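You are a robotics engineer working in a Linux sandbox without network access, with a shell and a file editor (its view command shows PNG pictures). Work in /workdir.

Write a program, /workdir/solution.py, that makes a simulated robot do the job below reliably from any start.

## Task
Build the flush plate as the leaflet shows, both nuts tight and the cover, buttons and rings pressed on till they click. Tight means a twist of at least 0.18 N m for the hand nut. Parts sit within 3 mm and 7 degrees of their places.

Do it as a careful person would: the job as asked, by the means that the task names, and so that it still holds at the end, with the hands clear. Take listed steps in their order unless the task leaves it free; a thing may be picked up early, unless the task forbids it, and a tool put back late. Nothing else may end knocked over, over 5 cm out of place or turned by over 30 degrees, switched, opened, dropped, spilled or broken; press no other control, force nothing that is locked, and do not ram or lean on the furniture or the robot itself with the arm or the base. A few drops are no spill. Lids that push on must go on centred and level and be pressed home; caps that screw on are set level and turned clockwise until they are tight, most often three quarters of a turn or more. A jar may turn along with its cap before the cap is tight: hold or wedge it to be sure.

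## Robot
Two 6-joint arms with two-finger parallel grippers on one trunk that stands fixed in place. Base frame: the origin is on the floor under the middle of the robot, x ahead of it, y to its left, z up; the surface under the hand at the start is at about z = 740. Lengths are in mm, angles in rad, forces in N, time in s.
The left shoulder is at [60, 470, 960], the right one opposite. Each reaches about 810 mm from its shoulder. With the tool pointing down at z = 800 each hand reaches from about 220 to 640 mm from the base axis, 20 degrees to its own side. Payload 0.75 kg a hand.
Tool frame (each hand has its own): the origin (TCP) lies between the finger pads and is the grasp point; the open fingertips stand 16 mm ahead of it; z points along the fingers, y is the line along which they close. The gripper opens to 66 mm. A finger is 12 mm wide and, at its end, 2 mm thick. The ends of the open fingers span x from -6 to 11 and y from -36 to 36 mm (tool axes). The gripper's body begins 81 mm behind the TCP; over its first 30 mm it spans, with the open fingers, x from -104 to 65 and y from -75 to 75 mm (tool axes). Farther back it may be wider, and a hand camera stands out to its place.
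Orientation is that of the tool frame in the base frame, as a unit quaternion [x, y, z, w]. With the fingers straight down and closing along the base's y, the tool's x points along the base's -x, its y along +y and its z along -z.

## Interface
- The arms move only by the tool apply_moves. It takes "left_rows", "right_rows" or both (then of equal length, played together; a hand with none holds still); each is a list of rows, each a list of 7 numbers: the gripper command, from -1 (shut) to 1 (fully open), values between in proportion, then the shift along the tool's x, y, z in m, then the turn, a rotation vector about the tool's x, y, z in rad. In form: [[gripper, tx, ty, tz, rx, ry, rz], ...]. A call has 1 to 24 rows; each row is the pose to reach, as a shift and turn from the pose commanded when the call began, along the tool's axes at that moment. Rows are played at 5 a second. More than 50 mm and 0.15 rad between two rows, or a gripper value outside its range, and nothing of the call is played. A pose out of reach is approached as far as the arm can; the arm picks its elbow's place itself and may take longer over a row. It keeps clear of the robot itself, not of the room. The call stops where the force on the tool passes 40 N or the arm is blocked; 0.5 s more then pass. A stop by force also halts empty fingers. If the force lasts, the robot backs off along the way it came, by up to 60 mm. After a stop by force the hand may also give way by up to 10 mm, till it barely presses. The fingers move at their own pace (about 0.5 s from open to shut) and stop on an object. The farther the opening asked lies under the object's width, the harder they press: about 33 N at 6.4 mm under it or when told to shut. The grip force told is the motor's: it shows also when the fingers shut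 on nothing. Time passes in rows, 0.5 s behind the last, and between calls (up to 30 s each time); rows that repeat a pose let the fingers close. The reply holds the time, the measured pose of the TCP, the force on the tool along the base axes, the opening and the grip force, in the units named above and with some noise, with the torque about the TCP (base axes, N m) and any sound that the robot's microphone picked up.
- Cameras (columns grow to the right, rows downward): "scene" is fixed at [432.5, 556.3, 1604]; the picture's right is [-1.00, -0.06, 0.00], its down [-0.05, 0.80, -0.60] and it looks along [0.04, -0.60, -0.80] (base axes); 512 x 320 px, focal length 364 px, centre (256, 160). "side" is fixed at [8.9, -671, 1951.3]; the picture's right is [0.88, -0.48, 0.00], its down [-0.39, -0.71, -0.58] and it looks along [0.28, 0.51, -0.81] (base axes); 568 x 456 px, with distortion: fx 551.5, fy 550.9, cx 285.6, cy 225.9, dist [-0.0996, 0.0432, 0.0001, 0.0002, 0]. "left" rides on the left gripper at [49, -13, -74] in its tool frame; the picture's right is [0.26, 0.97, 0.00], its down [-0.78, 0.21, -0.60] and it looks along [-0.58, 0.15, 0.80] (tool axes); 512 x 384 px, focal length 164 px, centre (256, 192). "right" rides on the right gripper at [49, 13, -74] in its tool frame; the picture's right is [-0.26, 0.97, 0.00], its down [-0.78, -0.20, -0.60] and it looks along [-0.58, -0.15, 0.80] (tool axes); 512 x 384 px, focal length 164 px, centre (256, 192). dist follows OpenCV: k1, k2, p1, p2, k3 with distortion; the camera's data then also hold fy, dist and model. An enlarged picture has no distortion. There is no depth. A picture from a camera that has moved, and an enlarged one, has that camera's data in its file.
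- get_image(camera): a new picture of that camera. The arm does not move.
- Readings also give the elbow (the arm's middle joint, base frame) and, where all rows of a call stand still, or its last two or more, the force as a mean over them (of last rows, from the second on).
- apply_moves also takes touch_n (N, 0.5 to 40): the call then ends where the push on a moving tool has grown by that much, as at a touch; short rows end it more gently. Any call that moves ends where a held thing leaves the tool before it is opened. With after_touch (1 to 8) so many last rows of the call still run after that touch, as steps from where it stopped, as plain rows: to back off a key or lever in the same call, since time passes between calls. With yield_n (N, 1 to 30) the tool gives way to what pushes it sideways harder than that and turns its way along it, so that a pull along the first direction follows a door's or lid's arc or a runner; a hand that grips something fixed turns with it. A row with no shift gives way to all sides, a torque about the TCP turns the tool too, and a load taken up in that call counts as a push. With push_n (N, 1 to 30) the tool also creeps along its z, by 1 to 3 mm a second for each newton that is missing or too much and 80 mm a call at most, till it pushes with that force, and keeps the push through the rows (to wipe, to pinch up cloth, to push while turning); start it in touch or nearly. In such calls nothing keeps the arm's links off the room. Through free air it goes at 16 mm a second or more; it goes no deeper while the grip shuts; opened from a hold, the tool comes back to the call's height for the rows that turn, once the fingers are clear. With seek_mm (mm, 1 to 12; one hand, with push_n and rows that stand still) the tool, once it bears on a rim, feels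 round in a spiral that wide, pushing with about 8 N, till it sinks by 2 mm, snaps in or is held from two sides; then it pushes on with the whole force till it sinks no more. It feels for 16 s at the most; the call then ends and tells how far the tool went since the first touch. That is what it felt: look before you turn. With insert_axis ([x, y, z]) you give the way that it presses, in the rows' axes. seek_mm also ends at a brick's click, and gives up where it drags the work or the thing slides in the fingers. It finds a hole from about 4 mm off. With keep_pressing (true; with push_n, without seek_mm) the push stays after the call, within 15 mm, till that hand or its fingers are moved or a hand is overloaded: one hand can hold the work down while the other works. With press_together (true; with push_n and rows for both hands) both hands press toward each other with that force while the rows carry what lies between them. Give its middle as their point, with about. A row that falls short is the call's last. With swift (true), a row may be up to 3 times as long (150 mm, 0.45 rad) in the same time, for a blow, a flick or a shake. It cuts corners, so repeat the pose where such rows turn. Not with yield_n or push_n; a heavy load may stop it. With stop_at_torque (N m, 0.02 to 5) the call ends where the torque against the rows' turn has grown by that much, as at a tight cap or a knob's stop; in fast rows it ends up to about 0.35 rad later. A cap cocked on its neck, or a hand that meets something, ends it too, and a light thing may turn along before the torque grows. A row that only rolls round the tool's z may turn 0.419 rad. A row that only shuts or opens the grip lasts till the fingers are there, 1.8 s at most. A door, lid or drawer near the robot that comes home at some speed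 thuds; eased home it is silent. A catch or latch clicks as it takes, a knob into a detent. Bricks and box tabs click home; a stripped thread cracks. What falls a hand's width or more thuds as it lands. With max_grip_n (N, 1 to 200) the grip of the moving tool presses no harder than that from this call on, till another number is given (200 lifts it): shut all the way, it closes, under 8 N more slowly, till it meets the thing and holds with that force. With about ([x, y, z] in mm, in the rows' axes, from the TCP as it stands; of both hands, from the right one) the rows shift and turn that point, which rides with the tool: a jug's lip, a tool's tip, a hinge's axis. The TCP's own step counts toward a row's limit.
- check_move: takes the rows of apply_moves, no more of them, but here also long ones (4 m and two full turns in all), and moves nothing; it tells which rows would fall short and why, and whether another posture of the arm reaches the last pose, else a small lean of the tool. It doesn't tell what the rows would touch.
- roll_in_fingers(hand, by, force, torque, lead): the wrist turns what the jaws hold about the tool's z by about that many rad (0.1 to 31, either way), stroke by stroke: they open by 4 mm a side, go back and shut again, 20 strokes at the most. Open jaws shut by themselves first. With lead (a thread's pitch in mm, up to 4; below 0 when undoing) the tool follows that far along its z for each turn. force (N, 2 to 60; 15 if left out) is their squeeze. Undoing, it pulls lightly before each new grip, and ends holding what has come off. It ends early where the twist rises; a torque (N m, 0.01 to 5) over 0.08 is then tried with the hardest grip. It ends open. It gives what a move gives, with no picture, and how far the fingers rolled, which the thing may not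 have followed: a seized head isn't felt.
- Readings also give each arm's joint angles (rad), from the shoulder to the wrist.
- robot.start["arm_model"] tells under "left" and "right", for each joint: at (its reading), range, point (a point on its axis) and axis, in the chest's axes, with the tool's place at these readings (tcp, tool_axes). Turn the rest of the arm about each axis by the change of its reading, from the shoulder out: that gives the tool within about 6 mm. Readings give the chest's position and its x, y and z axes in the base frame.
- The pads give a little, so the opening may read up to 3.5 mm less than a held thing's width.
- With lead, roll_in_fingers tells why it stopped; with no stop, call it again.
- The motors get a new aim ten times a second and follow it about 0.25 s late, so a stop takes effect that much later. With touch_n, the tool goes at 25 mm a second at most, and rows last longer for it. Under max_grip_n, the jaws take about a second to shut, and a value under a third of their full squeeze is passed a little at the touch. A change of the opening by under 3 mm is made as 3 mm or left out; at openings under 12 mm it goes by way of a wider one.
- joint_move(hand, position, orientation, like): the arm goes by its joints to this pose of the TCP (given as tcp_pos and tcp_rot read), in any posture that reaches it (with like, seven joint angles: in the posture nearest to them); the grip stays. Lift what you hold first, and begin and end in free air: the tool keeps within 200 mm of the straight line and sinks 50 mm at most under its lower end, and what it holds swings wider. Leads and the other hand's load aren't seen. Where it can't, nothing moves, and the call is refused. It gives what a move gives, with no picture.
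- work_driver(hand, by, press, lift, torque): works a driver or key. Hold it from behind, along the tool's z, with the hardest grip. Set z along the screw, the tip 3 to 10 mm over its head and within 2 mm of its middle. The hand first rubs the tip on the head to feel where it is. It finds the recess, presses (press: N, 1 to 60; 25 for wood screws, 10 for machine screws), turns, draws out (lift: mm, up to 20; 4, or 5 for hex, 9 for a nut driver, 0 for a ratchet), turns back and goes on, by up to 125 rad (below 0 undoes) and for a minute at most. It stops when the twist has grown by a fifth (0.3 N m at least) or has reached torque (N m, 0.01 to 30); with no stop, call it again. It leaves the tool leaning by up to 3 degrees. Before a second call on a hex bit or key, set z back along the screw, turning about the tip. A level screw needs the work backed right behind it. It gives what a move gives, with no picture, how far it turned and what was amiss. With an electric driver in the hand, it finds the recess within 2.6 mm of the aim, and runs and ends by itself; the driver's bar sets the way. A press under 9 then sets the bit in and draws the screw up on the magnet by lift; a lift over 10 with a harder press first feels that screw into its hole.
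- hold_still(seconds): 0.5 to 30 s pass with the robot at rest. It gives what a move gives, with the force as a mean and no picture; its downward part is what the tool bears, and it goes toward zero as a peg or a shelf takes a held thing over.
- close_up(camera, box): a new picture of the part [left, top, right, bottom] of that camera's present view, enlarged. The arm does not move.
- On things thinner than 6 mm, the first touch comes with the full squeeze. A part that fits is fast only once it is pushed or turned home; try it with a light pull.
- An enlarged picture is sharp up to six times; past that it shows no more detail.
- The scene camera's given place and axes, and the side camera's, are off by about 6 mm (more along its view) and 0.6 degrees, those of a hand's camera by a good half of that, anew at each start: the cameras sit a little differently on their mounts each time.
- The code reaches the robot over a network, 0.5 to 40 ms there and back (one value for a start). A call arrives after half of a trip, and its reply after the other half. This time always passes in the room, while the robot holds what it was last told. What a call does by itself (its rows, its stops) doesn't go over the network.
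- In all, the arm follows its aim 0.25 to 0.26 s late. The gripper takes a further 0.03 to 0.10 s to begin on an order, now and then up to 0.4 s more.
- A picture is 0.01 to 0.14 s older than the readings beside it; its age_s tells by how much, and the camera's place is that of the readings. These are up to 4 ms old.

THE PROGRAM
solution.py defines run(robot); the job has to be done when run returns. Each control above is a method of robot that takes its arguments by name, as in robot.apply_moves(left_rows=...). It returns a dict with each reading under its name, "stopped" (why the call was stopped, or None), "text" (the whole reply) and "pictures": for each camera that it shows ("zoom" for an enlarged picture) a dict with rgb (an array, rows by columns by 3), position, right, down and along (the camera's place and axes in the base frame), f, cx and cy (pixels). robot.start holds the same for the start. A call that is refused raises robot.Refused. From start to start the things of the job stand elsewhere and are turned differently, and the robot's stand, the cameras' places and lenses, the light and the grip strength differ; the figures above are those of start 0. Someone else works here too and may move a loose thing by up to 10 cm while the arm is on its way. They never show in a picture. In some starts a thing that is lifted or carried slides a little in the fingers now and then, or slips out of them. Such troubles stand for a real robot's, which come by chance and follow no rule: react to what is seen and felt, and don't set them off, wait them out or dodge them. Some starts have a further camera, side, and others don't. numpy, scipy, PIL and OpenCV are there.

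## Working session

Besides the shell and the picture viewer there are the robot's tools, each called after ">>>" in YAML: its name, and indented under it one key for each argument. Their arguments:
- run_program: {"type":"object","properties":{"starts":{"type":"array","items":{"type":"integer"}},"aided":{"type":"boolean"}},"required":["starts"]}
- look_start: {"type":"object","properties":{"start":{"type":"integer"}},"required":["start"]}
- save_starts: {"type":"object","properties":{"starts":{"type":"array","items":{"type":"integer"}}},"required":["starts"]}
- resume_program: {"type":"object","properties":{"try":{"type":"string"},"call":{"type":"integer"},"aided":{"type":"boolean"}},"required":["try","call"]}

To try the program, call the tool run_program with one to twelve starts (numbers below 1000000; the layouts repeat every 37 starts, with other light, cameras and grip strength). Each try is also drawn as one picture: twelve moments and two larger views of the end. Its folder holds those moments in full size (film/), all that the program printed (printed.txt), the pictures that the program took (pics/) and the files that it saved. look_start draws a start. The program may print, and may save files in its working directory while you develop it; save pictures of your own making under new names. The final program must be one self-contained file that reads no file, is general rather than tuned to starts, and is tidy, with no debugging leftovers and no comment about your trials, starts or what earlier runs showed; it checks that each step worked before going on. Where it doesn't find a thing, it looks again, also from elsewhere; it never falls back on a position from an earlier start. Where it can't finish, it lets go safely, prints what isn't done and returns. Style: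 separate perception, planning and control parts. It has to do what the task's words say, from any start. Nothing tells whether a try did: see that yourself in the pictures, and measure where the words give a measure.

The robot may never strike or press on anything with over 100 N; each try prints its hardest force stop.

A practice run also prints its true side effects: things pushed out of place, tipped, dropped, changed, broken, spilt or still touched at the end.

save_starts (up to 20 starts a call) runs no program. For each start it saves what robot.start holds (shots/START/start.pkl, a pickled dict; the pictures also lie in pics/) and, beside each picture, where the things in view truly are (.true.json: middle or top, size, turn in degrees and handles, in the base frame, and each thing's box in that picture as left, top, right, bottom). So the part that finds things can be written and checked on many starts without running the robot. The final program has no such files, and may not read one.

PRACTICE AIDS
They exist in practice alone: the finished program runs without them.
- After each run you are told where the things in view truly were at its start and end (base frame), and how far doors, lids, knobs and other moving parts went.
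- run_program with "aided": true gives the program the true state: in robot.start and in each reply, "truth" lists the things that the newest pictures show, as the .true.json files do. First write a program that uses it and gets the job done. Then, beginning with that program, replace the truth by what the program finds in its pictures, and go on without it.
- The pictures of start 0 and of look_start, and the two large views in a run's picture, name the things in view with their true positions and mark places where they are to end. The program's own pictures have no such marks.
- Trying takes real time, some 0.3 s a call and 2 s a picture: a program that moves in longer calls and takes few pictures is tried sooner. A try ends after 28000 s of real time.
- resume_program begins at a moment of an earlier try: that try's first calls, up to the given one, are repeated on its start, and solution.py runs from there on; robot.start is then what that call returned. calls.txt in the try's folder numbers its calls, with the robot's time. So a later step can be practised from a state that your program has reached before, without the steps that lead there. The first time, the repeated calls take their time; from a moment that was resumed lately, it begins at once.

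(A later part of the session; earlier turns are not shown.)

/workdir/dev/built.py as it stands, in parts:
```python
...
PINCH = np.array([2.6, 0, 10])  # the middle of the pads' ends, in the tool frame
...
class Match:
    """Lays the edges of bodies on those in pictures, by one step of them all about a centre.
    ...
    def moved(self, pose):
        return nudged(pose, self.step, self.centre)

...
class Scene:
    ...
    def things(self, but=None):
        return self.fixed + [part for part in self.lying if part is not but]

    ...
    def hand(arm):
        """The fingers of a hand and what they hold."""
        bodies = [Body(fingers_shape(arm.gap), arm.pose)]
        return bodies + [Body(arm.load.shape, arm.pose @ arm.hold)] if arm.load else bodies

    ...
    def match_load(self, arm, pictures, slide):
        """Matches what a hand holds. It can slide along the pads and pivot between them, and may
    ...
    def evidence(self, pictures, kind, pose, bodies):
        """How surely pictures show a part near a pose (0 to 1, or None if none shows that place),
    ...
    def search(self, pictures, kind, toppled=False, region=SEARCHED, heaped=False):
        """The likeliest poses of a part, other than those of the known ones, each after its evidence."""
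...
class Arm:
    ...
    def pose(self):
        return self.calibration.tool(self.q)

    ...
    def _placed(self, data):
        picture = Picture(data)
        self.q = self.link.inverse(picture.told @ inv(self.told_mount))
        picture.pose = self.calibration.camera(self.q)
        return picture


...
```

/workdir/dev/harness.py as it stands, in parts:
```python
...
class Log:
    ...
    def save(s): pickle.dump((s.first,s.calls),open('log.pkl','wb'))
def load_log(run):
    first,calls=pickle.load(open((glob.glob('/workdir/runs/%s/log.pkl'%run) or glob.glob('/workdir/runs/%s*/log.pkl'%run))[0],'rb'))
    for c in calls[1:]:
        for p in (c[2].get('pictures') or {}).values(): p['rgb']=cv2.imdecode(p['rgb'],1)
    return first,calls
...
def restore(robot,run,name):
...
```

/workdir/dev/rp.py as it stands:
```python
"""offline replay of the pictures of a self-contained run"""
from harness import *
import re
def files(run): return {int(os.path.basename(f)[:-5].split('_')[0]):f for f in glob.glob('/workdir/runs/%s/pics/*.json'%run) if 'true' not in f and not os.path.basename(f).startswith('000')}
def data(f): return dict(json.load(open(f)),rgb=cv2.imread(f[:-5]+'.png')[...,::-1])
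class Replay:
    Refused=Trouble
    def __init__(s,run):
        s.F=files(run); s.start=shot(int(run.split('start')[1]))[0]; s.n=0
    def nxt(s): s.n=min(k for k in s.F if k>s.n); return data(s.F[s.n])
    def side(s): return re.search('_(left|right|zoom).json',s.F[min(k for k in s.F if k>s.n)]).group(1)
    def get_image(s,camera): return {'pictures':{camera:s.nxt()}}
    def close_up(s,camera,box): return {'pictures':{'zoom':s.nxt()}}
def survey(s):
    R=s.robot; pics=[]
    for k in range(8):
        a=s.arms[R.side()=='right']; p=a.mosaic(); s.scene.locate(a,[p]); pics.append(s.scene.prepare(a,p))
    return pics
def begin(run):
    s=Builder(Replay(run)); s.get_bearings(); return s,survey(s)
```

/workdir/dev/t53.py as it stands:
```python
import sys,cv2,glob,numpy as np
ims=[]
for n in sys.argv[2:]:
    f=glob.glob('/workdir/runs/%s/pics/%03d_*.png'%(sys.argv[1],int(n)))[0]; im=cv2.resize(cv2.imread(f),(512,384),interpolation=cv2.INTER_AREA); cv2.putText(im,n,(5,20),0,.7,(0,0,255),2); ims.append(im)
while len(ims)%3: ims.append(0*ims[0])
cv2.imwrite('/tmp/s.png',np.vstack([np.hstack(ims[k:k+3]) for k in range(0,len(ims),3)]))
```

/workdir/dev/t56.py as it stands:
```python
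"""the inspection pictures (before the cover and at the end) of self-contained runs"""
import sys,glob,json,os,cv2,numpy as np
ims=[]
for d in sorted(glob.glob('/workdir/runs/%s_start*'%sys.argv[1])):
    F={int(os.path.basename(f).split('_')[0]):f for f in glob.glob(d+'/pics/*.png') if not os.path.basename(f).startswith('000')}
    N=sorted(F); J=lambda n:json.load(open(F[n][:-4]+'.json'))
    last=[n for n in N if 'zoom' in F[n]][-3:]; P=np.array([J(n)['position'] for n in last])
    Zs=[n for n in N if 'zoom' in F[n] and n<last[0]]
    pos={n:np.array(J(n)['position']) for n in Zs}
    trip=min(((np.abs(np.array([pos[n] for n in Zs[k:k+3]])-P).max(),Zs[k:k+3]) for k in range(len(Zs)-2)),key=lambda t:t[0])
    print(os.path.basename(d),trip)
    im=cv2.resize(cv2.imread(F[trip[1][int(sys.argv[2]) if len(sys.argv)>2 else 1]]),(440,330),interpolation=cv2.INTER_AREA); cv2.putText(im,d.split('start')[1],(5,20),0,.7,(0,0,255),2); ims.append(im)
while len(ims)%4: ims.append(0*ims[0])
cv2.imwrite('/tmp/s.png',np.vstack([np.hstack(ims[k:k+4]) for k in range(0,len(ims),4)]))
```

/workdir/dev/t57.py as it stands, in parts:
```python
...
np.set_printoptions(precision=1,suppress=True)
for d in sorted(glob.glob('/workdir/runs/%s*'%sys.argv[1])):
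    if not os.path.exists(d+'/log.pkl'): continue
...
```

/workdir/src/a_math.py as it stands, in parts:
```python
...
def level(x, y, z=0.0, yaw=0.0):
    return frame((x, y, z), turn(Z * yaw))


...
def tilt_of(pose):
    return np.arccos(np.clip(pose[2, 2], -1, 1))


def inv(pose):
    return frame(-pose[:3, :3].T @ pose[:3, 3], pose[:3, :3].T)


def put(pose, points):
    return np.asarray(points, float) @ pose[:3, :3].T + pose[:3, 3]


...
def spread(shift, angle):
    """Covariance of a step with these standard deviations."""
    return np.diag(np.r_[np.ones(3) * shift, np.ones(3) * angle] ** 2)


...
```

>>> run_program:
  starts: [333015,333016,333018,333019,333021,333022,333024,333025]

```text
start 333015: the program ran to its end; ended at 1071 s after 783 calls; force stops 0; side effects: none; picture: runs/061_start333015/film.png
truly, at the start (base frame, mm): cross brace middle [607.0, 255.0, 764.0], turned -90.0 degrees; red push rod middle [314.0, -101.0, 766.0], turned 90.0 degrees; return spring middle [514.0, 289.0, 756.0], turned 113.0 degrees; blue push rod middle [490.0, 323.0, 766.0], turned -109.0 degrees; return spring middle [462.0, 200.0, 756.0], turned -165.0 degrees; hand nut middle [363.0, 201.0, 757.0], turned 115.0 degrees; large flush button middle [358.0, 54.0, 761.0], turned -163.0 degrees; hand nut middle [364.0, 284.0, 758.0], turned 153.0 degrees; small flush button middle [323.0, -199.0, 761.0], turned 138.0 degrees; cover plate middle [496.0, -219.0, 767.0], turned -90.0 degrees; large trim ring middle [517.0, 180.0, 754.0], turned -90.0 degrees; small trim ring middle [374.0, -123.0, 754.0], turned -162.0 degrees; back plate middle [472.0, 15.0, 769.0], turned -90.0 degrees; flush plate board middle [502.0, 5.0, 749.0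], turned -90.0 degrees; flush plate leaflet middle [634.0, -55.0, 897.0], turned -90.0 degrees; guest soap middle [385.0, -380.0, 751.0], turned -90.0 degrees
truly, at the end (base frame, mm): cross brace middle [471.0, 17.0, 762.0], turned -90.0 degrees; red push rod middle [471.0, 58.0, 774.0], turned 104.0 degrees; return spring middle [471.0, -26.0, 774.0], turned 84.0 degrees; blue push rod middle [471.0, -26.0, 774.0], turned -121.0 degrees; return spring middle [471.0, 59.0, 774.0], turned 171.0 degrees; hand nut middle [513.0, 16.0, 775.0], turned 78.0 degrees; large flush button middle [471.0, 58.0, 793.0], turned -147.0 degrees; hand nut middle [429.0, 16.0, 775.0], turned 91.0 degrees; small flush button middle [471.0, -26.0, 793.0], turned 138.0 degrees; cover plate middle [471.0, 16.0, 777.0], turned -90.0 degrees; large trim ring middle [472.0, 58.0, 796.0], turned -75.0 degrees; small trim ring middle [471.0, -26.0, 796.0], turned -160.0 degrees; guest soap middle [385.0, -380.0, 751.0], turned -90.0 degrees; green guest tray left front ear middle [372.0, -508.0, 741.0], turned to -0.0 degrees (shut 90.0, open 0.0); lip balm tin middle [468.0, -380.0, 750.0], turned -90.0 degrees; green guest tray left inner wall middle [448.0, -462.0, 741.0], turned to -0.0 degrees (shut 90.0, open 0.0)
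truly, parts that move: green guest tray left inner wall turns from 90 (shut) to 0 (open) degrees: -0 at the start, -0 to -0 on the way, -0 at the end; green guest tray left front ear turns from 90 (shut) to 0 (open) degrees: -0 at the start, -0 to -0 on the way, -0 at the end
The flush plate is built.

start 333016: the program ran to its end; ended at 1074 s after 824 calls; force stops 0; side effects: none; picture: runs/061_start333016/film.png
truly, at the start (base frame, mm): cross brace middle [657.0, 155.0, 764.0], turned -90.0 degrees; red push rod middle [552.0, 177.0, 766.0], turned -176.0 degrees; return spring middle [376.0, 216.0, 756.0], turned 54.0 degrees; blue push rod middle [567.0, 143.0, 766.0], turned 104.0 degrees; return spring middle [401.0, 116.0, 756.0], turned -156.0 degrees; hand nut middle [501.0, 225.0, 757.0], turned 36.0 degrees; large flush button middle [387.0, -187.0, 761.0], turned -120.0 degrees; hand nut middle [406.0, -96.0, 757.0], turned -102.0 degrees; small flush button middle [372.0, -317.0, 761.0], turned 39.0 degrees; cover plate middle [546.0, -319.0, 767.0], turned -90.0 degrees; large trim ring middle [501.0, 133.0, 754.0], turned -6.0 degrees; small trim ring middle [427.0, -405.0, 754.0], turned 46.0 degrees; back plate middle [522.0, -85.0, 769.0], turned -90.0 degrees; flush plate leaflet middle [683.0, -155.0, 897.0], turned -90.0 degrees; flush plate board middle [552.0, -95.0, 749.0], turned -90.0 degrees; guest soap middle [435.0, -480.0, 751.0], turned -90.0 degrees
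truly, at the end (base frame, mm): cross brace middle [519.0, -84.0, 762.0], turned -90.0 degrees; red push rod middle [520.0, -42.0, 774.0], turned -173.0 degrees; return spring middle [520.0, -126.0, 774.0], turned 28.0 degrees; blue push rod middle [520.0, -126.0, 774.0], turned 21.0 degrees; return spring middle [519.0, -42.0, 774.0], turned -171.0 degrees; hand nut middle [478.0, -84.0, 775.0], turned 59.0 degrees; large flush button middle [520.0, -42.0, 793.0], turned -105.0 degrees; small flush button middle [520.0, -126.0, 793.0], turned 57.0 degrees; cover plate middle [520.0, -84.0, 777.0], turned -90.0 degrees; large trim ring middle [520.0, -42.0, 796.0], turned 9.0 degrees; small trim ring middle [520.0, -126.0, 796.0], turned 75.0 degrees; guest soap middle [435.0, -480.0, 751.0], turned -90.0 degrees; lip balm tin middle [518.0, -480.0, 750.0], turned -90.0 degrees; green guest tray left front ear middle [422.0, -608.0, 741.0], turned to -0.0 degrees (shut 90.0, open 0.0); green guest tray left inner wall middle [498.0, -562.0, 741.0], turned to -0.0 degrees (shut 90.0, open 0.0); green guest tray left wall top middle [498.0, -585.0, 741.0], turned to -0.0 degrees (shut 90.0, open 0.0)
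truly, parts that move: green guest tray left inner wall turns from 90 (shut) to 0 (open) degrees: -0 at the start, -0 to -0 on the way, -0 at the end; green guest tray left front ear turns from 90 (shut) to 0 (open) degrees: -0 at the start, -0 to -0 on the way, -0 at the end; green guest tray left wall top turns from 90 (shut) to 0 (open) degrees: -0 at the start, -0 to -0 on the way, -0 at the end
The flush plate is built.

start 333018: the program ran to its end; ended at 1032 s after 781 calls; force stops 0; side effects: none; picture: runs/061_start333018/film.png
truly, at the start (base frame, mm): cross brace middle [607.0, 255.0, 764.0], turned -90.0 degrees; red push rod middle [322.0, -7.0, 766.0], turned 175.0 degrees; return spring middle [335.0, 152.0, 756.0], turned 82.0 degrees; blue push rod middle [354.0, 93.0, 766.0], turned -29.0 degrees; return spring middle [456.0, 140.0, 756.0], turned -174.0 degrees; hand nut middle [365.0, -88.0, 757.0], turned -132.0 degrees; large flush button middle [368.0, 25.0, 761.0], turned 6.0 degrees; hand nut middle [416.0, 219.0, 757.0], turned -5.0 degrees; small flush button middle [346.0, -174.0, 761.0], turned 148.0 degrees; cover plate middle [496.0, -219.0, 767.0], turned -90.0 degrees; large trim ring middle [517.0, 180.0, 754.0], turned -90.0 degrees; small trim ring middle [357.0, -291.0, 754.0], turned 127.0 degrees; back plate middle [472.0, 15.0, 769.0], turned -90.0 degrees; flush plate leaflet middle [634.0, -55.0, 897.0], turned -90.0 degrees; flush plate board middle [502.0, 5.0, 749.0], turned -90.0 degrees; guest soap middle [385.0, -380.0, 751.0], turned -90.0 degrees
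truly, at the end (base frame, mm): cross brace middle [472.0, 16.0, 762.0], turned -90.0 degrees; red push rod middle [471.0, 58.0, 774.0], turned -174.0 degrees; return spring middle [471.0, -27.0, 774.0], turned 65.0 degrees; blue push rod middle [471.0, -26.0, 774.0], turned -47.0 degrees; return spring middle [471.0, 58.0, 774.0], turned -176.0 degrees; hand nut middle [513.0, 16.0, 775.0], turned -139.0 degrees; large flush button middle [471.0, 58.0, 793.0], turned -10.0 degrees; hand nut middle [429.0, 16.0, 775.0], turned -77.0 degrees; small flush button middle [471.0, -26.0, 793.0], turned 148.0 degrees; cover plate middle [471.0, 16.0, 777.0], turned -90.0 degrees; large trim ring middle [471.0, 58.0, 796.0], turned -90.0 degrees; small trim ring middle [471.0, -26.0, 796.0], turned 156.0 degrees; guest soap middle [385.0, -380.0, 751.0], turned -90.0 degrees; green guest tray left front ear middle [372.0, -508.0, 741.0], turned to -0.0 degrees (shut 90.0, open 0.0); lip balm tin middle [468.0, -380.0, 750.0], turned -90.0 degrees; green guest tray left inner wall middle [448.0, -462.0, 741.0], turned to -0.0 degrees (shut 90.0, open 0.0)
truly, parts that move: green guest tray left inner wall turns from 90 (shut) to 0 (open) degrees: -0 at the start, -0 to -0 on the way, -0 at the end; green guest tray left front ear turns from 90 (shut) to 0 (open) degrees: -0 at the start, -0 to -0 on the way, -0 at the end
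The flush plate is built.

start 333019: the program ran to its end; ended at 1035 s after 813 calls; force stops 0; side effects: none; picture: runs/061_start333019/film.png
truly, at the start (base frame, mm): cross brace middle [557.0, 305.0, 764.0], turned -90.0 degrees; red push rod middle [269.0, 204.0, 766.0], turned -86.0 degrees; return spring middle [280.0, 356.0, 756.0], turned 51.0 degrees; blue push rod middle [365.0, 380.0, 766.0], turned -176.0 degrees; return spring middle [315.0, 204.0, 756.0], turned -29.0 degrees; hand nut middle [288.0, 124.0, 757.0], turned 151.0 degrees; large flush button middle [285.0, -83.0, 761.0], turned 7.0 degrees; hand nut middle [269.0, 250.0, 757.0], turned -46.0 degrees; small flush button middle [322.0, -158.0, 761.0], turned -90.0 degrees; cover plate middle [427.0, -174.0, 767.0], turned 88.0 degrees; large trim ring middle [445.0, 263.0, 754.0], turned -132.0 degrees; small trim ring middle [287.0, -233.0, 754.0], turned 129.0 degrees; back plate middle [422.0, 65.0, 769.0], turned -90.0 degrees; flush plate leaflet middle [584.0, -5.0, 897.0], turned -90.0 degrees; flush plate board middle [452.0, 55.0, 749.0], turned -90.0 degrees; guest soap middle [335.0, -330.0, 751.0], turned -90.0 degrees
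truly, at the end (base frame, mm): cross brace middle [420.0, 68.0, 762.0], turned -90.0 degrees; red push rod middle [420.0, 110.0, 774.0], turned -89.0 degrees; return spring middle [420.0, 110.0, 774.0], turned 35.0 degrees; blue push rod middle [420.0, 25.0, 774.0], turned 137.0 degrees; return spring middle [420.0, 26.0, 774.0], turned 0.0 degrees; hand nut middle [378.0, 67.0, 775.0], turned 129.0 degrees; large flush button middle [420.0, 110.0, 793.0], turned 22.0 degrees; hand nut middle [462.0, 67.0, 775.0], turned -79.0 degrees; small flush button middle [420.0, 25.0, 793.0], turned -75.0 degrees; cover plate middle [420.0, 67.0, 777.0], turned -90.0 degrees; large trim ring middle [420.0, 109.0, 796.0], turned -149.0 degrees; small trim ring middle [420.0, 25.0, 796.0], turned 99.0 degrees; guest soap middle [335.0, -330.0, 751.0], turned -90.0 degrees; green guest tray left front ear middle [322.0, -458.0, 741.0], turned to -0.0 degrees (shut 90.0, open 0.0); green guest tray left inner wall middle [398.0, -412.0, 741.0], turned to -0.0 degrees (shut 90.0, open 0.0); green guest tray left wall top middle [398.0, -435.0, 741.0], turned to -0.0 degrees (shut 90.0, open 0.0)
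truly, parts that move: green guest tray left inner wall turns from 90 (shut) to 0 (open) degrees: -0 at the start, -0 to -0 on the way, -0 at the end; green guest tray left front ear turns from 90 (shut) to 0 (open) degrees: -0 at the start, -0 to -0 on the way, -0 at the end; green guest tray left wall top turns from 90 (shut) to 0 (open) degrees: -0 at the start, -0 to -0 on the way, -0 at the end
Trying again: the cover plate is not where it was expected.
The flush plate is built.

start 333021: the program ran to its end; ended at 1186 s after 905 calls; force stops 0; side effects: none; picture: runs/061_start333021/film.png
truly, at the start (base frame, mm): cross brace middle [557.0, 255.0, 764.0], turned -90.0 degrees; red push rod middle [264.0, 20.0, 766.0], turned 38.0 degrees; return spring middle [315.0, 65.0, 756.0], turned -81.0 degrees; blue push rod middle [325.0, 189.0, 766.0], turned -143.0 degrees; return spring middle [328.0, 321.0, 756.0], turned -1.0 degrees; hand nut middle [293.0, -23.0, 757.0], turned -84.0 degrees; large flush button middle [282.0, -137.0, 761.0], turned -111.0 degrees; hand nut middle [302.0, 137.0, 757.0], turned -132.0 degrees; small flush button middle [288.0, -203.0, 761.0], turned 77.0 degrees; cover plate middle [446.0, -219.0, 767.0], turned -90.0 degrees; large trim ring middle [432.0, 187.0, 754.0], turned 8.0 degrees; small trim ring middle [322.0, -281.0, 754.0], turned -90.0 degrees; flush plate leaflet middle [584.0, -55.0, 897.0], turned -90.0 degrees; back plate middle [422.0, 15.0, 769.0], turned -90.0 degrees; flush plate board middle [452.0, 5.0, 749.0], turned -90.0 degrees; guest soap middle [335.0, -380.0, 751.0], turned -90.0 degrees
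truly, at the end (base frame, mm): cross brace middle [422.0, 16.0, 762.0], turned -90.0 degrees; red push rod middle [421.0, 58.0, 774.0], turned 52.0 degrees; return spring middle [421.0, -26.0, 774.0], turned -98.0 degrees; blue push rod middle [421.0, -26.0, 774.0], turned -142.0 degrees; return spring middle [422.0, 58.0, 774.0], turned -6.0 degrees; hand nut middle [464.0, 16.0, 775.0], turned -99.0 degrees; large flush button middle [421.0, 58.0, 793.0], turned -81.0 degrees; hand nut middle [380.0, 16.0, 775.0], turned -172.0 degrees; small flush button middle [421.0, -26.0, 793.0], turned 78.0 degrees; cover plate middle [422.0, 16.0, 777.0], turned -90.0 degrees; large trim ring middle [422.0, 58.0, 796.0], turned -7.0 degrees; small trim ring middle [421.0, -26.0, 796.0], turned -75.0 degrees; guest soap middle [335.0, -380.0, 751.0], turned -90.0 degrees; lip balm tin middle [418.0, -380.0, 750.0], turned -90.0 degrees; green guest tray left front ear middle [322.0, -508.0, 741.0], turned to -0.0 degrees (shut 90.0, open 0.0); green guest tray left inner wall middle [398.0, -462.0, 741.0], turned to -0.0 degrees (shut 90.0, open 0.0)
truly, parts that move: green guest tray left inner wall turns from 90 (shut) to 0 (open) degrees: -0 at the start, -0 to -0 on the way, -0 at the end; green guest tray left front ear turns from 90 (shut) to 0 (open) degrees: -0 at the start, -0 to -0 on the way, -0 at the end
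Trying again: the spring on the red rod does not go in.
The flush plate is built.

start 333022: the program ran to its end; ended at 1695 s after 1350 calls; force stops 0; side effects: none; picture: runs/061_start333022/film.png
truly, at the start (base frame, mm): cross brace middle [657.0, 255.0, 764.0], turned -90.0 degrees; red push rod middle [441.0, 31.0, 766.0], turned 89.0 degrees; return spring middle [386.0, 278.0, 756.0], turned -36.0 degrees; blue push rod middle [417.0, -13.0, 766.0], turned 167.0 degrees; return spring middle [570.0, 275.0, 756.0], turned 153.0 degrees; hand nut middle [386.0, -51.0, 757.0], turned -130.0 degrees; large flush button middle [406.0, -140.0, 761.0], turned -171.0 degrees; hand nut middle [366.0, 108.0, 757.0], turned -33.0 degrees; small flush button middle [388.0, -205.0, 761.0], turned -27.0 degrees; cover plate middle [546.0, -219.0, 767.0], turned -90.0 degrees; large trim ring middle [440.0, 198.0, 754.0], turned 140.0 degrees; small trim ring middle [422.0, -281.0, 754.0], turned -90.0 degrees; back plate middle [522.0, 15.0, 769.0], turned -90.0 degrees; flush plate board middle [552.0, 5.0, 749.0], turned -90.0 degrees; flush plate leaflet middle [684.0, -55.0, 897.0], turned -90.0 degrees; guest soap middle [435.0, -380.0, 751.0], turned -90.0 degrees
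truly, at the end (base frame, mm): cross brace middle [523.0, 12.0, 762.0], turned -90.0 degrees; return spring middle [523.0, 54.0, 774.0], turned -96.0 degrees; blue push rod middle [523.0, -30.0, 774.0], turned 172.0 degrees; hand nut middle [565.0, 12.0, 775.0], turned -166.0 degrees; large flush button middle [523.0, 54.0, 793.0], turned -156.0 degrees; small flush button middle [523.0, -30.0, 793.0], turned 4.0 degrees; cover plate middle [523.0, 12.0, 777.0], turned -90.0 degrees; large trim ring middle [523.0, 54.0, 796.0], turned 140.0 degrees; small trim ring middle [522.0, -30.0, 796.0], turned -72.0 degrees; guest soap middle [435.0, -380.0, 751.0], turned -90.0 degrees; green guest tray left front ear middle [422.0, -508.0, 741.0], turned to -0.0 degrees (shut 90.0, open 0.0); lip balm tin middle [518.0, -380.0, 750.0], turned -90.0 degrees; green guest tray left inner wall middle [498.0, -462.0, 741.0], turned to -0.0 degrees (shut 90.0, open 0.0); green guest tray left wall top middle [498.0, -485.0, 741.0], turned to -0.0 degrees (shut 90.0, open 0.0); green guest tray left outer wall middle [498.0, -508.0, 741.0], turned to 0.0 degrees (shut 90.0, open 0.0); green guest tray front wall middle [421.0, -635.0, 741.0], turned to -0.0 degrees (shut 90.0, open 0.0)
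truly, parts that move: green guest tray left inner wall turns from 90 (shut) to 0 (open) degrees: -0 at the start, -0 to -0 on the way, -0 at the end; green guest tray left front ear turns from 90 (shut) to 0 (open) degrees: -0 at the start, -0 to -0 on the way, -0 at the end; green guest tray left wall top turns from 90 (shut) to 0 (open) degrees: -0 at the start, -0 to -0 on the way, -0 at the end; green guest tray left outer wall turns from 90 (shut) to 0 (open) degrees: 0 at the start, 0 to 0 on the way, 0 at the end; green guest tray front wall turns from 90 (shut) to 0 (open) degrees: -0 at the start, -0 to -0 on the way, -0 at the end
Trying again: the spring on the red rod does not go in.
Trying again: the spring on the red rod does not go in.
Trying again: no hand can take the spring on the red rod as it seems to lie.
Trying again: no hand can take the spring on the blue rod as it seems to lie.
Trying again: the spring on the red rod does not go in.
The flush plate is built.

start 333024: the program ran to its end; ended at 1085 s after 840 calls; force stops 0; side effects: none; picture: runs/061_start333024/film.png
truly, at the start (base frame, mm): cross brace middle [557.0, 155.0, 764.0], turned -90.0 degrees; red push rod middle [407.0, 31.0, 766.0], turned 175.0 degrees; return spring middle [284.0, -10.0, 756.0], turned -164.0 degrees; blue push rod middle [399.0, 99.0, 766.0], turned -121.0 degrees; return spring middle [283.0, 46.0, 756.0], turned 58.0 degrees; hand nut middle [272.0, 106.0, 757.0], turned 44.0 degrees; large flush button middle [334.0, -279.0, 761.0], turned -150.0 degrees; hand nut middle [361.0, 166.0, 757.0], turned 47.0 degrees; small flush button middle [311.0, -133.0, 761.0], turned -154.0 degrees; cover plate middle [446.0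, -319.0, 767.0], turned -90.0 degrees; large trim ring middle [438.0, 184.0, 754.0], turned -119.0 degrees; small trim ring middle [322.0, -381.0, 754.0], turned -90.0 degrees; back plate middle [422.0, -85.0, 769.0], turned -90.0 degrees; flush plate leaflet middle [583.0, -155.0, 897.0], turned -90.0 degrees; flush plate board middle [452.0, -95.0, 749.0], turned -90.0 degrees; guest soap middle [335.0, -480.0, 751.0], turned -90.0 degrees
truly, at the end (base frame, mm): cross brace middle [426.0, -79.0, 762.0], turned 90.0 degrees; red push rod middle [426.0, -38.0, 774.0], turned 161.0 degrees; return spring middle [426.0, -38.0, 774.0], turned -173.0 degrees; return spring middle [425.0, -123.0, 774.0], turned 43.0 degrees; hand nut middle [468.0, -80.0, 775.0], turned -16.0 degrees; large flush button middle [426.0, -38.0, 793.0], turned -110.0 degrees; hand nut middle [384.0, -80.0, 775.0], turned -4.0 degrees; small flush button middle [425.0, -122.0, 793.0], turned -155.0 degrees; cover plate middle [426.0, -80.0, 777.0], turned -90.0 degrees; large trim ring middle [426.0, -38.0, 796.0], turned -151.0 degrees; small trim ring middle [426.0, -122.0, 796.0], turned -60.0 degrees; guest soap middle [335.0, -480.0, 751.0], turned -90.0 degrees; lip balm tin middle [418.0, -480.0, 750.0], turned -90.0 degrees; hand lotion middle [505.0, -480.0, 776.0], turned -90.0 degrees; green guest tray left inner wall middle [398.0, -562.0, 741.0], turned to -0.0 degrees (shut 90.0, open 0.0); green guest tray left front ear middle [322.0, -608.0, 741.0], turned to -0.0 degrees (shut 90.0, open 0.0)
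truly, parts that move: green guest tray left inner wall turns from 90 (shut) to 0 (open) degrees: -0 at the start, -0 to -0 on the way, -0 at the end; green guest tray left outer wall turns from 90 (shut) to 0 (open) degrees: 0 at the start, 0 to 0 on the way, 0 at the end; green guest tray left back ear turns from 90 (shut) to 0 (open) degrees: 0 at the start, 0 to 0 on the way, 0 at the end; green guest tray left front ear turns from 90 (shut) to 0 (open) degrees: -0 at the start, -0 to -0 on the way, -0 at the end
Trying again: the place for the cross brace is out of reach as it is held.
Trying again: the left arm did not get through: stopped in row 4 (left hand): the held thing left the tool; the commanded pose is now the measured one.
The flush plate is built.

start 333025: the program ran to its end; ended at 1035 s after 765 calls; force stops 0; side effects: none; picture: runs/061_start333025/film.png
truly, at the start (base frame, mm): cross brace middle [557.0, 205.0, 764.0], turned -90.0 degrees; red push rod middle [278.0, -43.0, 766.0], turned 66.0 degrees; return spring middle [452.0, 221.0, 756.0], turned 168.0 degrees; blue push rod middle [326.0, 39.0, 766.0], turned 116.0 degrees; return spring middle [363.0, 264.0, 756.0], turned 166.0 degrees; hand nut middle [280.0, 153.0, 757.0], turned -133.0 degrees; large flush button middle [283.0, -102.0, 761.0], turned -1.0 degrees; hand nut middle [266.0, 247.0, 757.0], turned -39.0 degrees; small flush button middle [311.0, -205.0, 761.0], turned -111.0 degrees; cover plate middle [446.0, -269.0, 767.0], turned -90.0 degrees; large trim ring middle [431.0, 126.0, 754.0], turned 15.0 degrees; small trim ring middle [306.0, -311.0, 754.0], turned 66.0 degrees; flush plate leaflet middle [584.0, -105.0, 897.0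], turned -90.0 degrees; back plate middle [422.0, -35.0, 769.0], turned -90.0 degrees; flush plate board middle [452.0, -45.0, 749.0], turned -90.0 degrees; guest soap middle [335.0, -430.0, 751.0], turned -90.0 degrees
truly, at the end (base frame, mm): cross brace middle [420.0, -35.0, 762.0], turned -90.0 degrees; red push rod middle [421.0, 7.0, 774.0], turned 82.0 degrees; return spring middle [421.0, 7.0, 774.0], turned 153.0 degrees; blue push rod middle [421.0, -77.0, 774.0], turned 104.0 degrees; return spring middle [421.0, -77.0, 774.0], turned 86.0 degrees; hand nut middle [463.0, -35.0, 775.0], turned 164.0 degrees; large flush button middle [421.0, 7.0, 793.0], turned -17.0 degrees; hand nut middle [379.0, -35.0, 775.0], turned -87.0 degrees; small flush button middle [421.0, -77.0, 793.0], turned -111.0 degrees; cover plate middle [421.0, -35.0, 777.0], turned -90.0 degrees; large trim ring middle [421.0, 7.0, 796.0], turned 15.0 degrees; small trim ring middle [421.0, -77.0, 796.0], turned 81.0 degrees; guest soap middle [335.0, -430.0, 751.0], turned -90.0 degrees; lip balm tin middle [418.0, -430.0, 750.0], turned -90.0 degrees; green guest tray left inner wall middle [398.0, -512.0, 741.0], turned to -0.0 degrees (shut 90.0, open 0.0); green guest tray left front ear middle [322.0, -558.0, 741.0], turned to -0.0 degrees (shut 90.0, open 0.0)
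truly, parts that move: green guest tray left inner wall turns from 90 (shut) to 0 (open) degrees: -0 at the start, -0 to -0 on the way, -0 at the end; green guest tray left front ear turns from 90 (shut) to 0 (open) degrees: -0 at the start, -0 to -0 on the way, -0 at the end
The flush plate is built.
```

```bash
cd /workdir/dev; python t56.py 061 1; python - <<'E'
import cv2,numpy as np
a=cv2.imread('/tmp/s.png'); cv2.imwrite('/tmp/s.png',a)
E
```

```text
061_start333015 (np.float64(2.299999999999997), [561, 564, 567])
061_start333016 (np.float64(1.7999999999999972), [600, 603, 606])
061_start333018 (np.float64(6.0), [556, 559, 562])
061_start333019 (np.float64(2.3999999999999773), [505, 508, 511])
061_start333021 (np.float64(5.300000000000011), [687, 690, 694])
061_start333022 (np.float64(2.2999999999999545), [876, 880, 883])
061_start333024 (np.float64(2.0), [635, 638, 642])
061_start333025 (np.float64(4.2999999999999545), [552, 556, 559])
```

View /tmp/s.png

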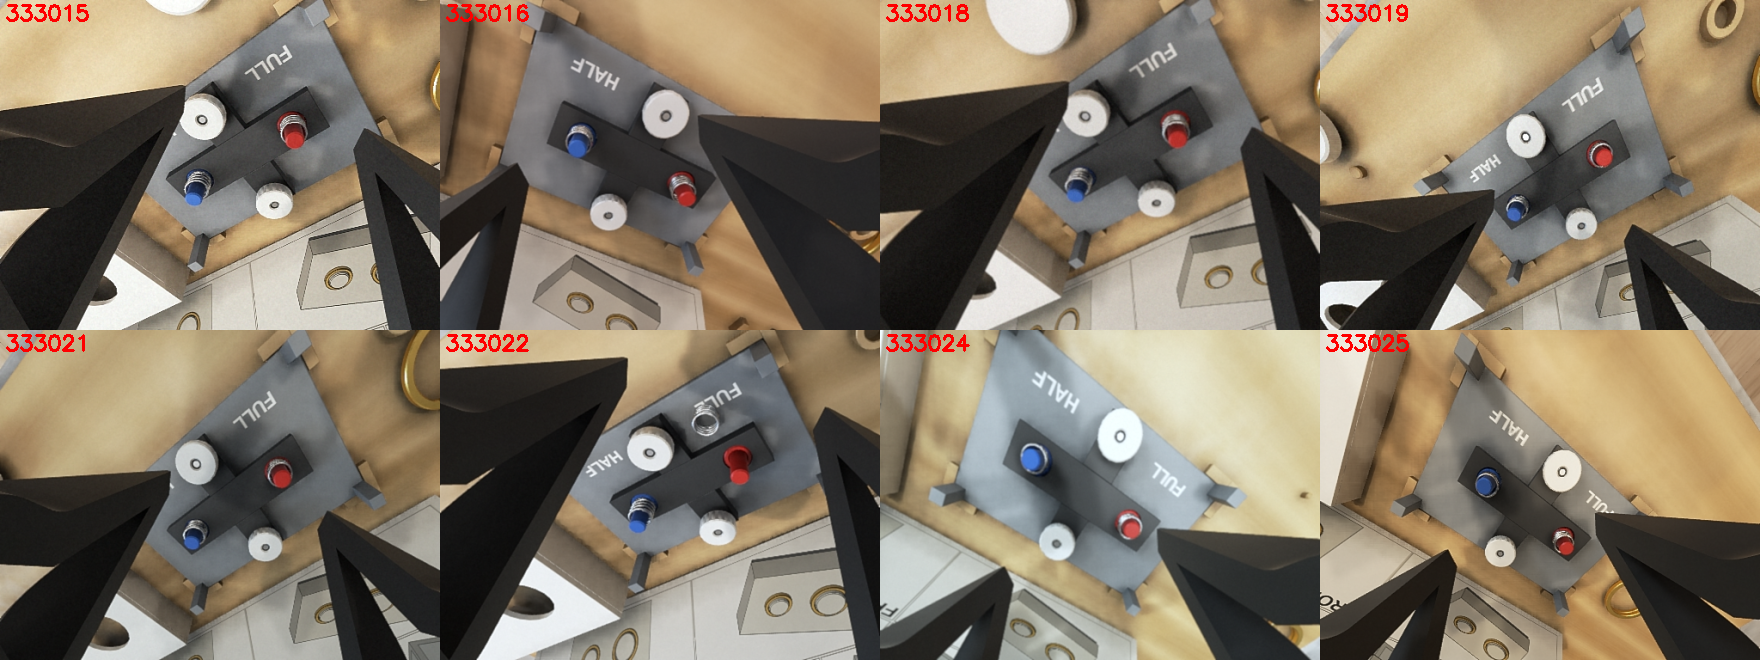

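```bash
cd /workdir/dev; ls ../runs/061_start333022/pics/*.png | sed 's/.*pics\///; s/.png//; s/_left/L/; s/_right/R/; s/_zoom/z/' | sort -n | awk '$1+0>=430 && $1+0<=1130' | tr '\n' ' '
```

```text
430R 431z 434R 435z 439L 440z 449L 450z 452L 453z 456L 457z 458z 466L 467z 469L 470z 471z 486L 487z 489L 490z 491z 504L 505z 507L 508z 509z 523L 524z 527L 528z 529z 542L 543z 546L 547z 558L 559z 561L 562z 572L 573z 575L 576z 579L 580z 581z 589L 590z 593L 594z 596L 597z 606L 607z 609L 610z 613L 614z 615z 627L 628z 631L 632z 633z 647L 648z 650L 651z 652z 666L 667z 670L 671z 672z 685L 686z 688L 689z 690z 699L 700z 703L 704z 715L 716z 718L 719z 720z 721z 722z 724L 725z 726z 727z 728z 730L 731z 732z 733z 734z 736L 737z 738z 739z 740z 743R 744z 745z 746z 747z 749R 750z 751z 752z 753z 756R 757z 758z 759z 760z 762R 763z 764z 765z 766z 770L 771z 773L 774z 776L 777z 779L 780z 781z 782z 783z 785L 786z 787z 788z 789z 791L 792z 793z 794z 795z 797L 798z 799z 800z 801z 804R 805z 806z 807z 808z 810R 811z 812z 813z 814z 816R 817z 818z 819z 820z 823R 824z 825z 826z 827z 831L 832z 834L 835z 837L 838z 840L 841z 849L 850z 852L 853z 856L 857z 858z 868L 869z 872L 873z 875L 876z 879L 880z 882L 883z 885L 886z 887z 888z 889z 891L 892z 893z 894z 895z 897L 898z 899z 900z 901z 903L 904z 905z 906z 907z 910R 911z 912z 913z 914z 916R 917z 918z 919z 920z 922R 923z 924z 925z 926z 928R 929z 930z 931z 932z 936L 937z 939L 940z 942L 943z 945L 946z 955L 956z 958L 959z 963L 964z 965z 973L 974z 978L 979z 980z 992L 993z 995L 996z 997z 1009L 1010z 1013L 1014z 1015z 1024L 1025z 1029L 1030z 1031z 1040L 1041z 1044L 1045z 1054L 1055z 1057L 1058z 1069L 1070z 1072L 1073z 1076L 1077z 1078z 1088L 1089z 1091L 1092z 1093z 1103L 1104z 1107L 1108z 1109z 1119L 1120z 1123L 1124z 1129R 1130z 
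```

```bash
cd /workdir/dev; sed -i 's/(512,384),interpolation/(400,300),interpolation/; s/%3: ims/%4: ims/; s/ims\[k:k+3\]/ims[k:k+4]/; s/len(ims),3)/len(ims),4)/' t53.py; python t53.py 061_start333022 457 467 470 487 490 505 508 524 528 543 580 590 614 628 632 648 651 667 686 700
```

```text
(no output)
```

View /tmp/s.png

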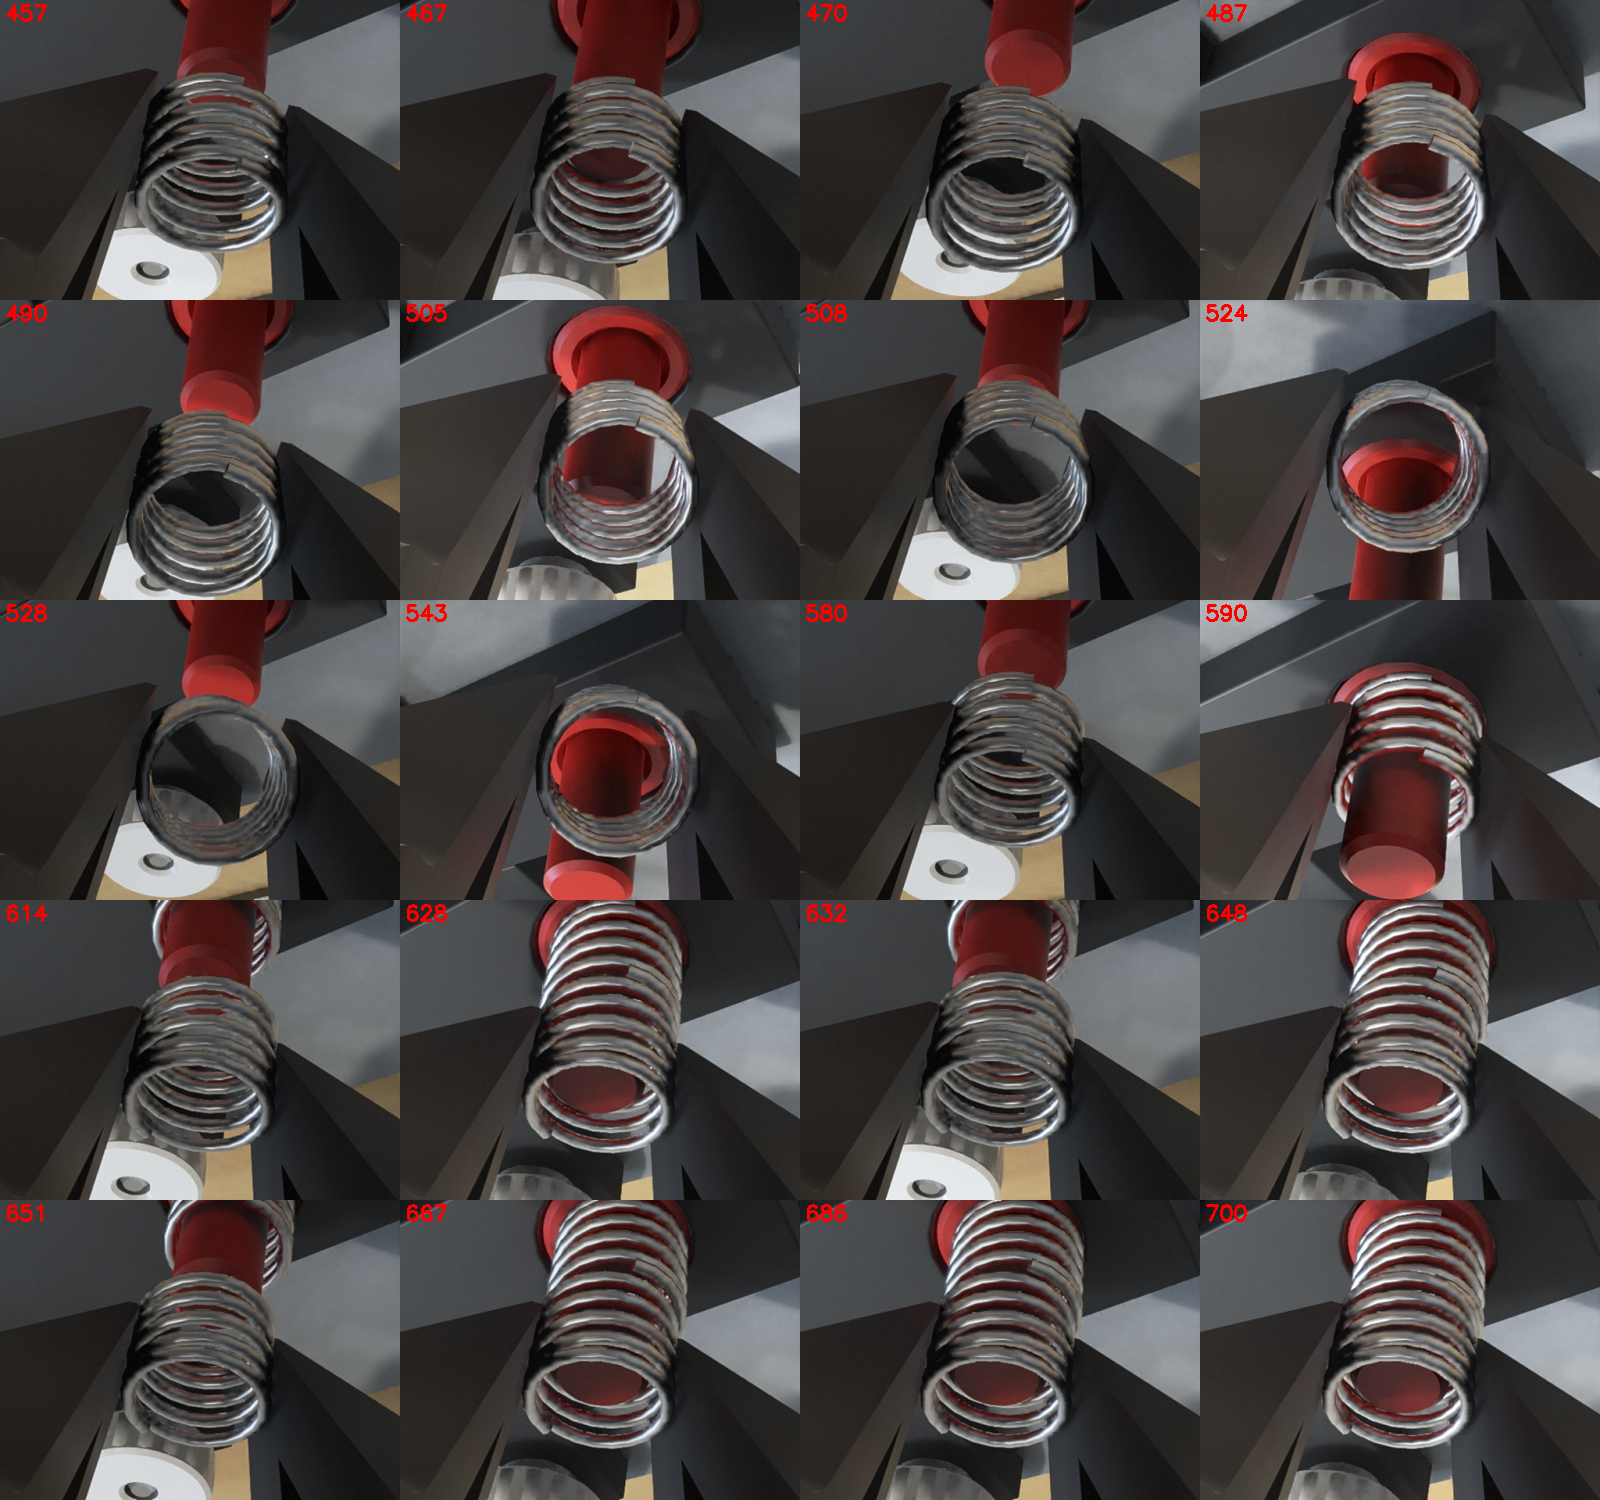

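```bash
cd /workdir/dev
python - <<'E'
import glob,re,numpy as np
v=[]
for f in sorted(glob.glob('/workdir/runs/0[345]*/o.txt')):
    for l in open(f):
        m=re.search(r'part spring on the (\w+) rod \[.*\] share ([\d.]+) n \d+ \[(.*)\]',l)
        if m:
            p=np.array(m.group(3).split(),float); p[1]-=42 if m.group(1)=='red' else -42
            if np.hypot(*p[:2])<8: v.append((*p,float(m.group(2))))
v=np.array(v); np.set_printoptions(precision=1,suppress=True,linewidth=160)
print(len(v)); print('z',np.percentile(v[:,2],[0,2,10,50,90,98,100])); print('r',np.percentile(np.hypot(v[:,0],v[:,1]),[50,90,98,100])); print('share',100*np.percentile(v[:,3],[0,2,10,50]))
E
python t53.py 061_start333022 594 597 771 774
```

```text
133
z [13.  15.8 16.4 18.6 20.7 21.1 21.9]
r [1.  2.1 2.9 3.5]
share [49.  52.  62.2 74. ]
```

View /tmp/s.png

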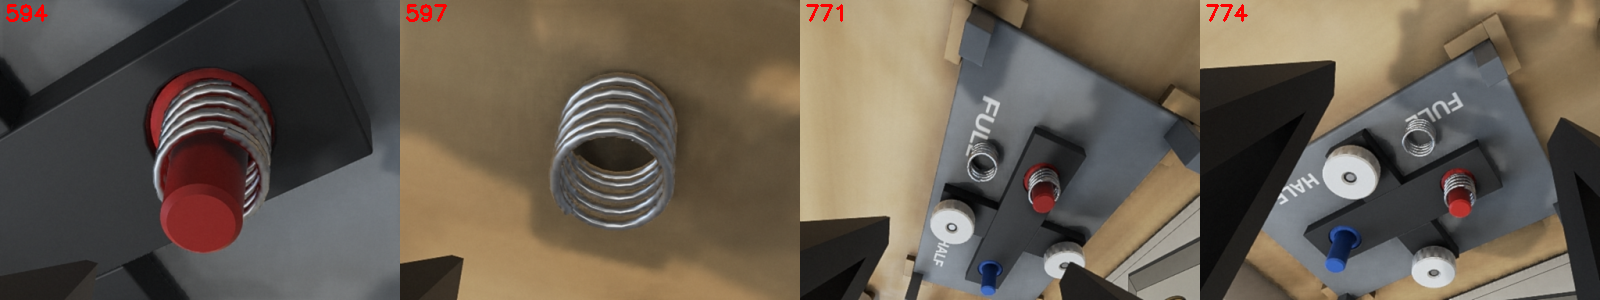

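>>> save_starts:
  starts: [333022,333021,72,2003,7013,185004]

```text
shots/333022: start.pkl, pics/000_scene.true.json, pics/000_right.true.json, pics/000_left.true.json, pics/000_side.true.json
shots/333021: start.pkl, pics/000_scene.true.json, pics/000_right.true.json, pics/000_left.true.json, pics/000_side.true.json
shots/72: start.pkl, pics/000_scene.true.json, pics/000_right.true.json, pics/000_left.true.json, pics/000_side.true.json
shots/2003: start.pkl, pics/000_scene.true.json, pics/000_right.true.json, pics/000_left.true.json, pics/000_side.true.json
shots/7013: start.pkl, pics/000_scene.true.json, pics/000_right.true.json, pics/000_left.true.json, pics/000_side.true.json
shots/185004: start.pkl, pics/000_scene.true.json, pics/000_right.true.json, pics/000_left.true.json, pics/000_side.true.json
```

```bash
cd /workdir/dev
cat > t58.py <<'E'
"""held springs: narrow against wide tilt"""
from rp import *
def variants(sc,a,p):
    fingers,load=sc.hand(a); axes=np.kron(np.eye(2),fingers.pose[:3,:3]); p.screens=[fingers]; out=[]
    for tilt in (.005,.1,.25):
        ms=[Match([p],[load],axes@spread((w,.4,w),(.012,tilt,.012))@axes.T,put(fingers.pose,PINCH),sc.things(),seed=k) for k,w in enumerate((1.5,3))]
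        m=max(ms,key=lambda m:m.share); out+=[m.share,(axes.T@m.step)[4]]
    return out
if sys.argv[1]=='bad':
    s,pics=begin(sys.argv[2]); R=s.robot; sc=s.scene; a=s.arms[0]
    for q in sc.parts[:5]: q.pose,q.seated=q.seat,True
    ns=list(map(int,sys.argv[3:]))
    for k,n in enumerate(ns):
        p=a._placed(data(R.F[n])); a.gap=16.5; a.load=sc.parts[5]
        if not k:
            c=put(a.pose,PINCH); t=np.arccos(-a.pose[2,2]); a.hold=inv(a.pose)@level(c[0],c[1],c[2]-6*np.cos(t)-5*np.sin(t)-2.5)
        v=variants(sc,a,p); m=sc.match_load(a,[p],1.5); a.hold=inv(a.pose)@m.moved(a.pose@a.hold); print(n,np.array(v),'now %.2f tilt %.2f'%(m.share,tilt_of(a.pose@a.hold)))
else:
    import re; V=[]
    for d in sorted(glob.glob('/workdir/runs/%s*'%sys.argv[2])):
        run=os.path.basename(d); s=restore(None,run,'fit_spring_on_the_red'); first,calls=load_log(run); on=False
        for l in open(d+'/o.txt'):
            if 'TAKE' in l: on='spring' in l; a=s.arms[' right ' in l]; k=0
            m=re.match(r'\[(\d+)\]\s+held .* at \[(.*?)\].*gap ([\d.]+)',l)
            if on and m:
                n=int(m.group(1))-first
                while calls[n-1][0]=='close_up': n-=1
                p=a._placed(calls[n][2]['pictures']['zoom']); a.gap=float(m.group(3)); a.load=s.scene.parts[5]
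                if not k:
                    c=put(a.pose,PINCH); t=np.arccos(-a.pose[2,2]); a.hold=inv(a.pose)@level(c[0],c[1],c[2]-6*np.cos(t)-5*np.sin(t)-2.5)
                    a.hold=inv(a.pose)@s.scene.match_load(a,[p],1.5).moved(a.pose@a.hold)
                k+=1; V.append(variants(s.scene,a,p)+[k,int(run.split('start')[1]),n])
    np.save('/tmp/v_%s.npy'%sys.argv[2],V)
E
export PYTHONPATH=$PYTHONPATH:.; nproc; (python t58.py ok 053 & python t58.py ok 044 & python t58.py bad 061_start333022 450 453 457 467 470 487 490 505 508 524 528 543; wait); python - <<'E'
import numpy as np
np.set_printoptions(precision=2,suppress=True,linewidth=160)
V=np.vstack([np.load('/tmp/v_%s.npy'%r) for r in('053','044')]); print(len(V)); P=[0,5,25,50,75,95,100]
print('share',np.percentile(V[:,0],P))
for k in(2,4): print('gain',np.percentile(V[:,k]-V[:,0],P),'tilt',np.percentile(V[:,k+1],P))
print(V[np.argsort(V[:,0]-V[:,4])[:10]])
E
```

```text
2
450 [ 0.7   0.    0.67 -0.1   0.67 -0.11] now 0.67 tilt 0.00
453 [ 0.72 -0.    0.75 -0.1   0.76 -0.11] now 0.70 tilt 0.01
457 [ 0.66 -0.    0.71 -0.11  0.71 -0.11] now 0.66 tilt 0.01
467 [ 0.79 -0.    0.71 -0.27  0.72 -0.39] now 0.78 tilt 0.00
470 [ 0.51  0.    0.68 -0.24  0.72 -0.38] now 0.59 tilt 0.01
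487 [ 0.46  0.    0.54  0.26  0.66 -0.48] now 0.52 tilt 0.01
490 [ 0.48  0.    0.5  -0.26  0.66 -0.49] now 0.53 tilt 0.01
505 [ 0.64 -0.    0.57 -0.24  0.65 -0.31] now 0.62 tilt 0.02
508 [ 0.67  0.    0.63 -0.34  0.58 -0.43] now 0.68 tilt 0.02
524 [ 0.54 -0.    0.7   0.1   0.65 -0.07] now 0.67 tilt 0.03
528 [ 0.5  -0.    0.51 -0.29  0.59 -0.48] now 0.53 tilt 0.00
543 [ 0.59 -0.    0.55 -0.17  0.71 -0.81] now 0.61 tilt 0.02Traceback (most recent call last):
  File "/workdir/dev/t58.py", line 21, in <module>
    run=os.path.basename(d); s=restore(None,run,'fit_spring_on_the_red'); first,calls=load_log(run); on=False
                               ~~~~~~~^^^^^^^^^^^^^^^^^^^^^^^^^^^^^^^^^^
  File "/workdir/dev/harness.py", line 37, in restore
    f=sorted(glob.glob('/workdir/runs/%s/ck_*%s*.pkl'%(run,name)) or glob.glob('/workdir/runs/%s*/ck_*%s*.pkl'%(run,name)))[-1]; R=Log(robot,int(f.split('ck_')[1][:4])) if robot else None
      ~~~~~~~~~~~~~~~~~~~~~~~~~~~~~~~~~~~~~~~~~~~~~~~~~~~~~~~~~~~~~~~~~~~~~~~~~~~~~~~~~~~~~~~~~~~~~~~~~~~~~~~~~~~~~~~~~~~~~^^^^
IndexError: list index out of range
Traceback (most recent call last):
  File "<stdin>", line 3, in <module>
FileNotFoundError: [Errno 2] No such file or directory: '/tmp/v_044.npy'
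```

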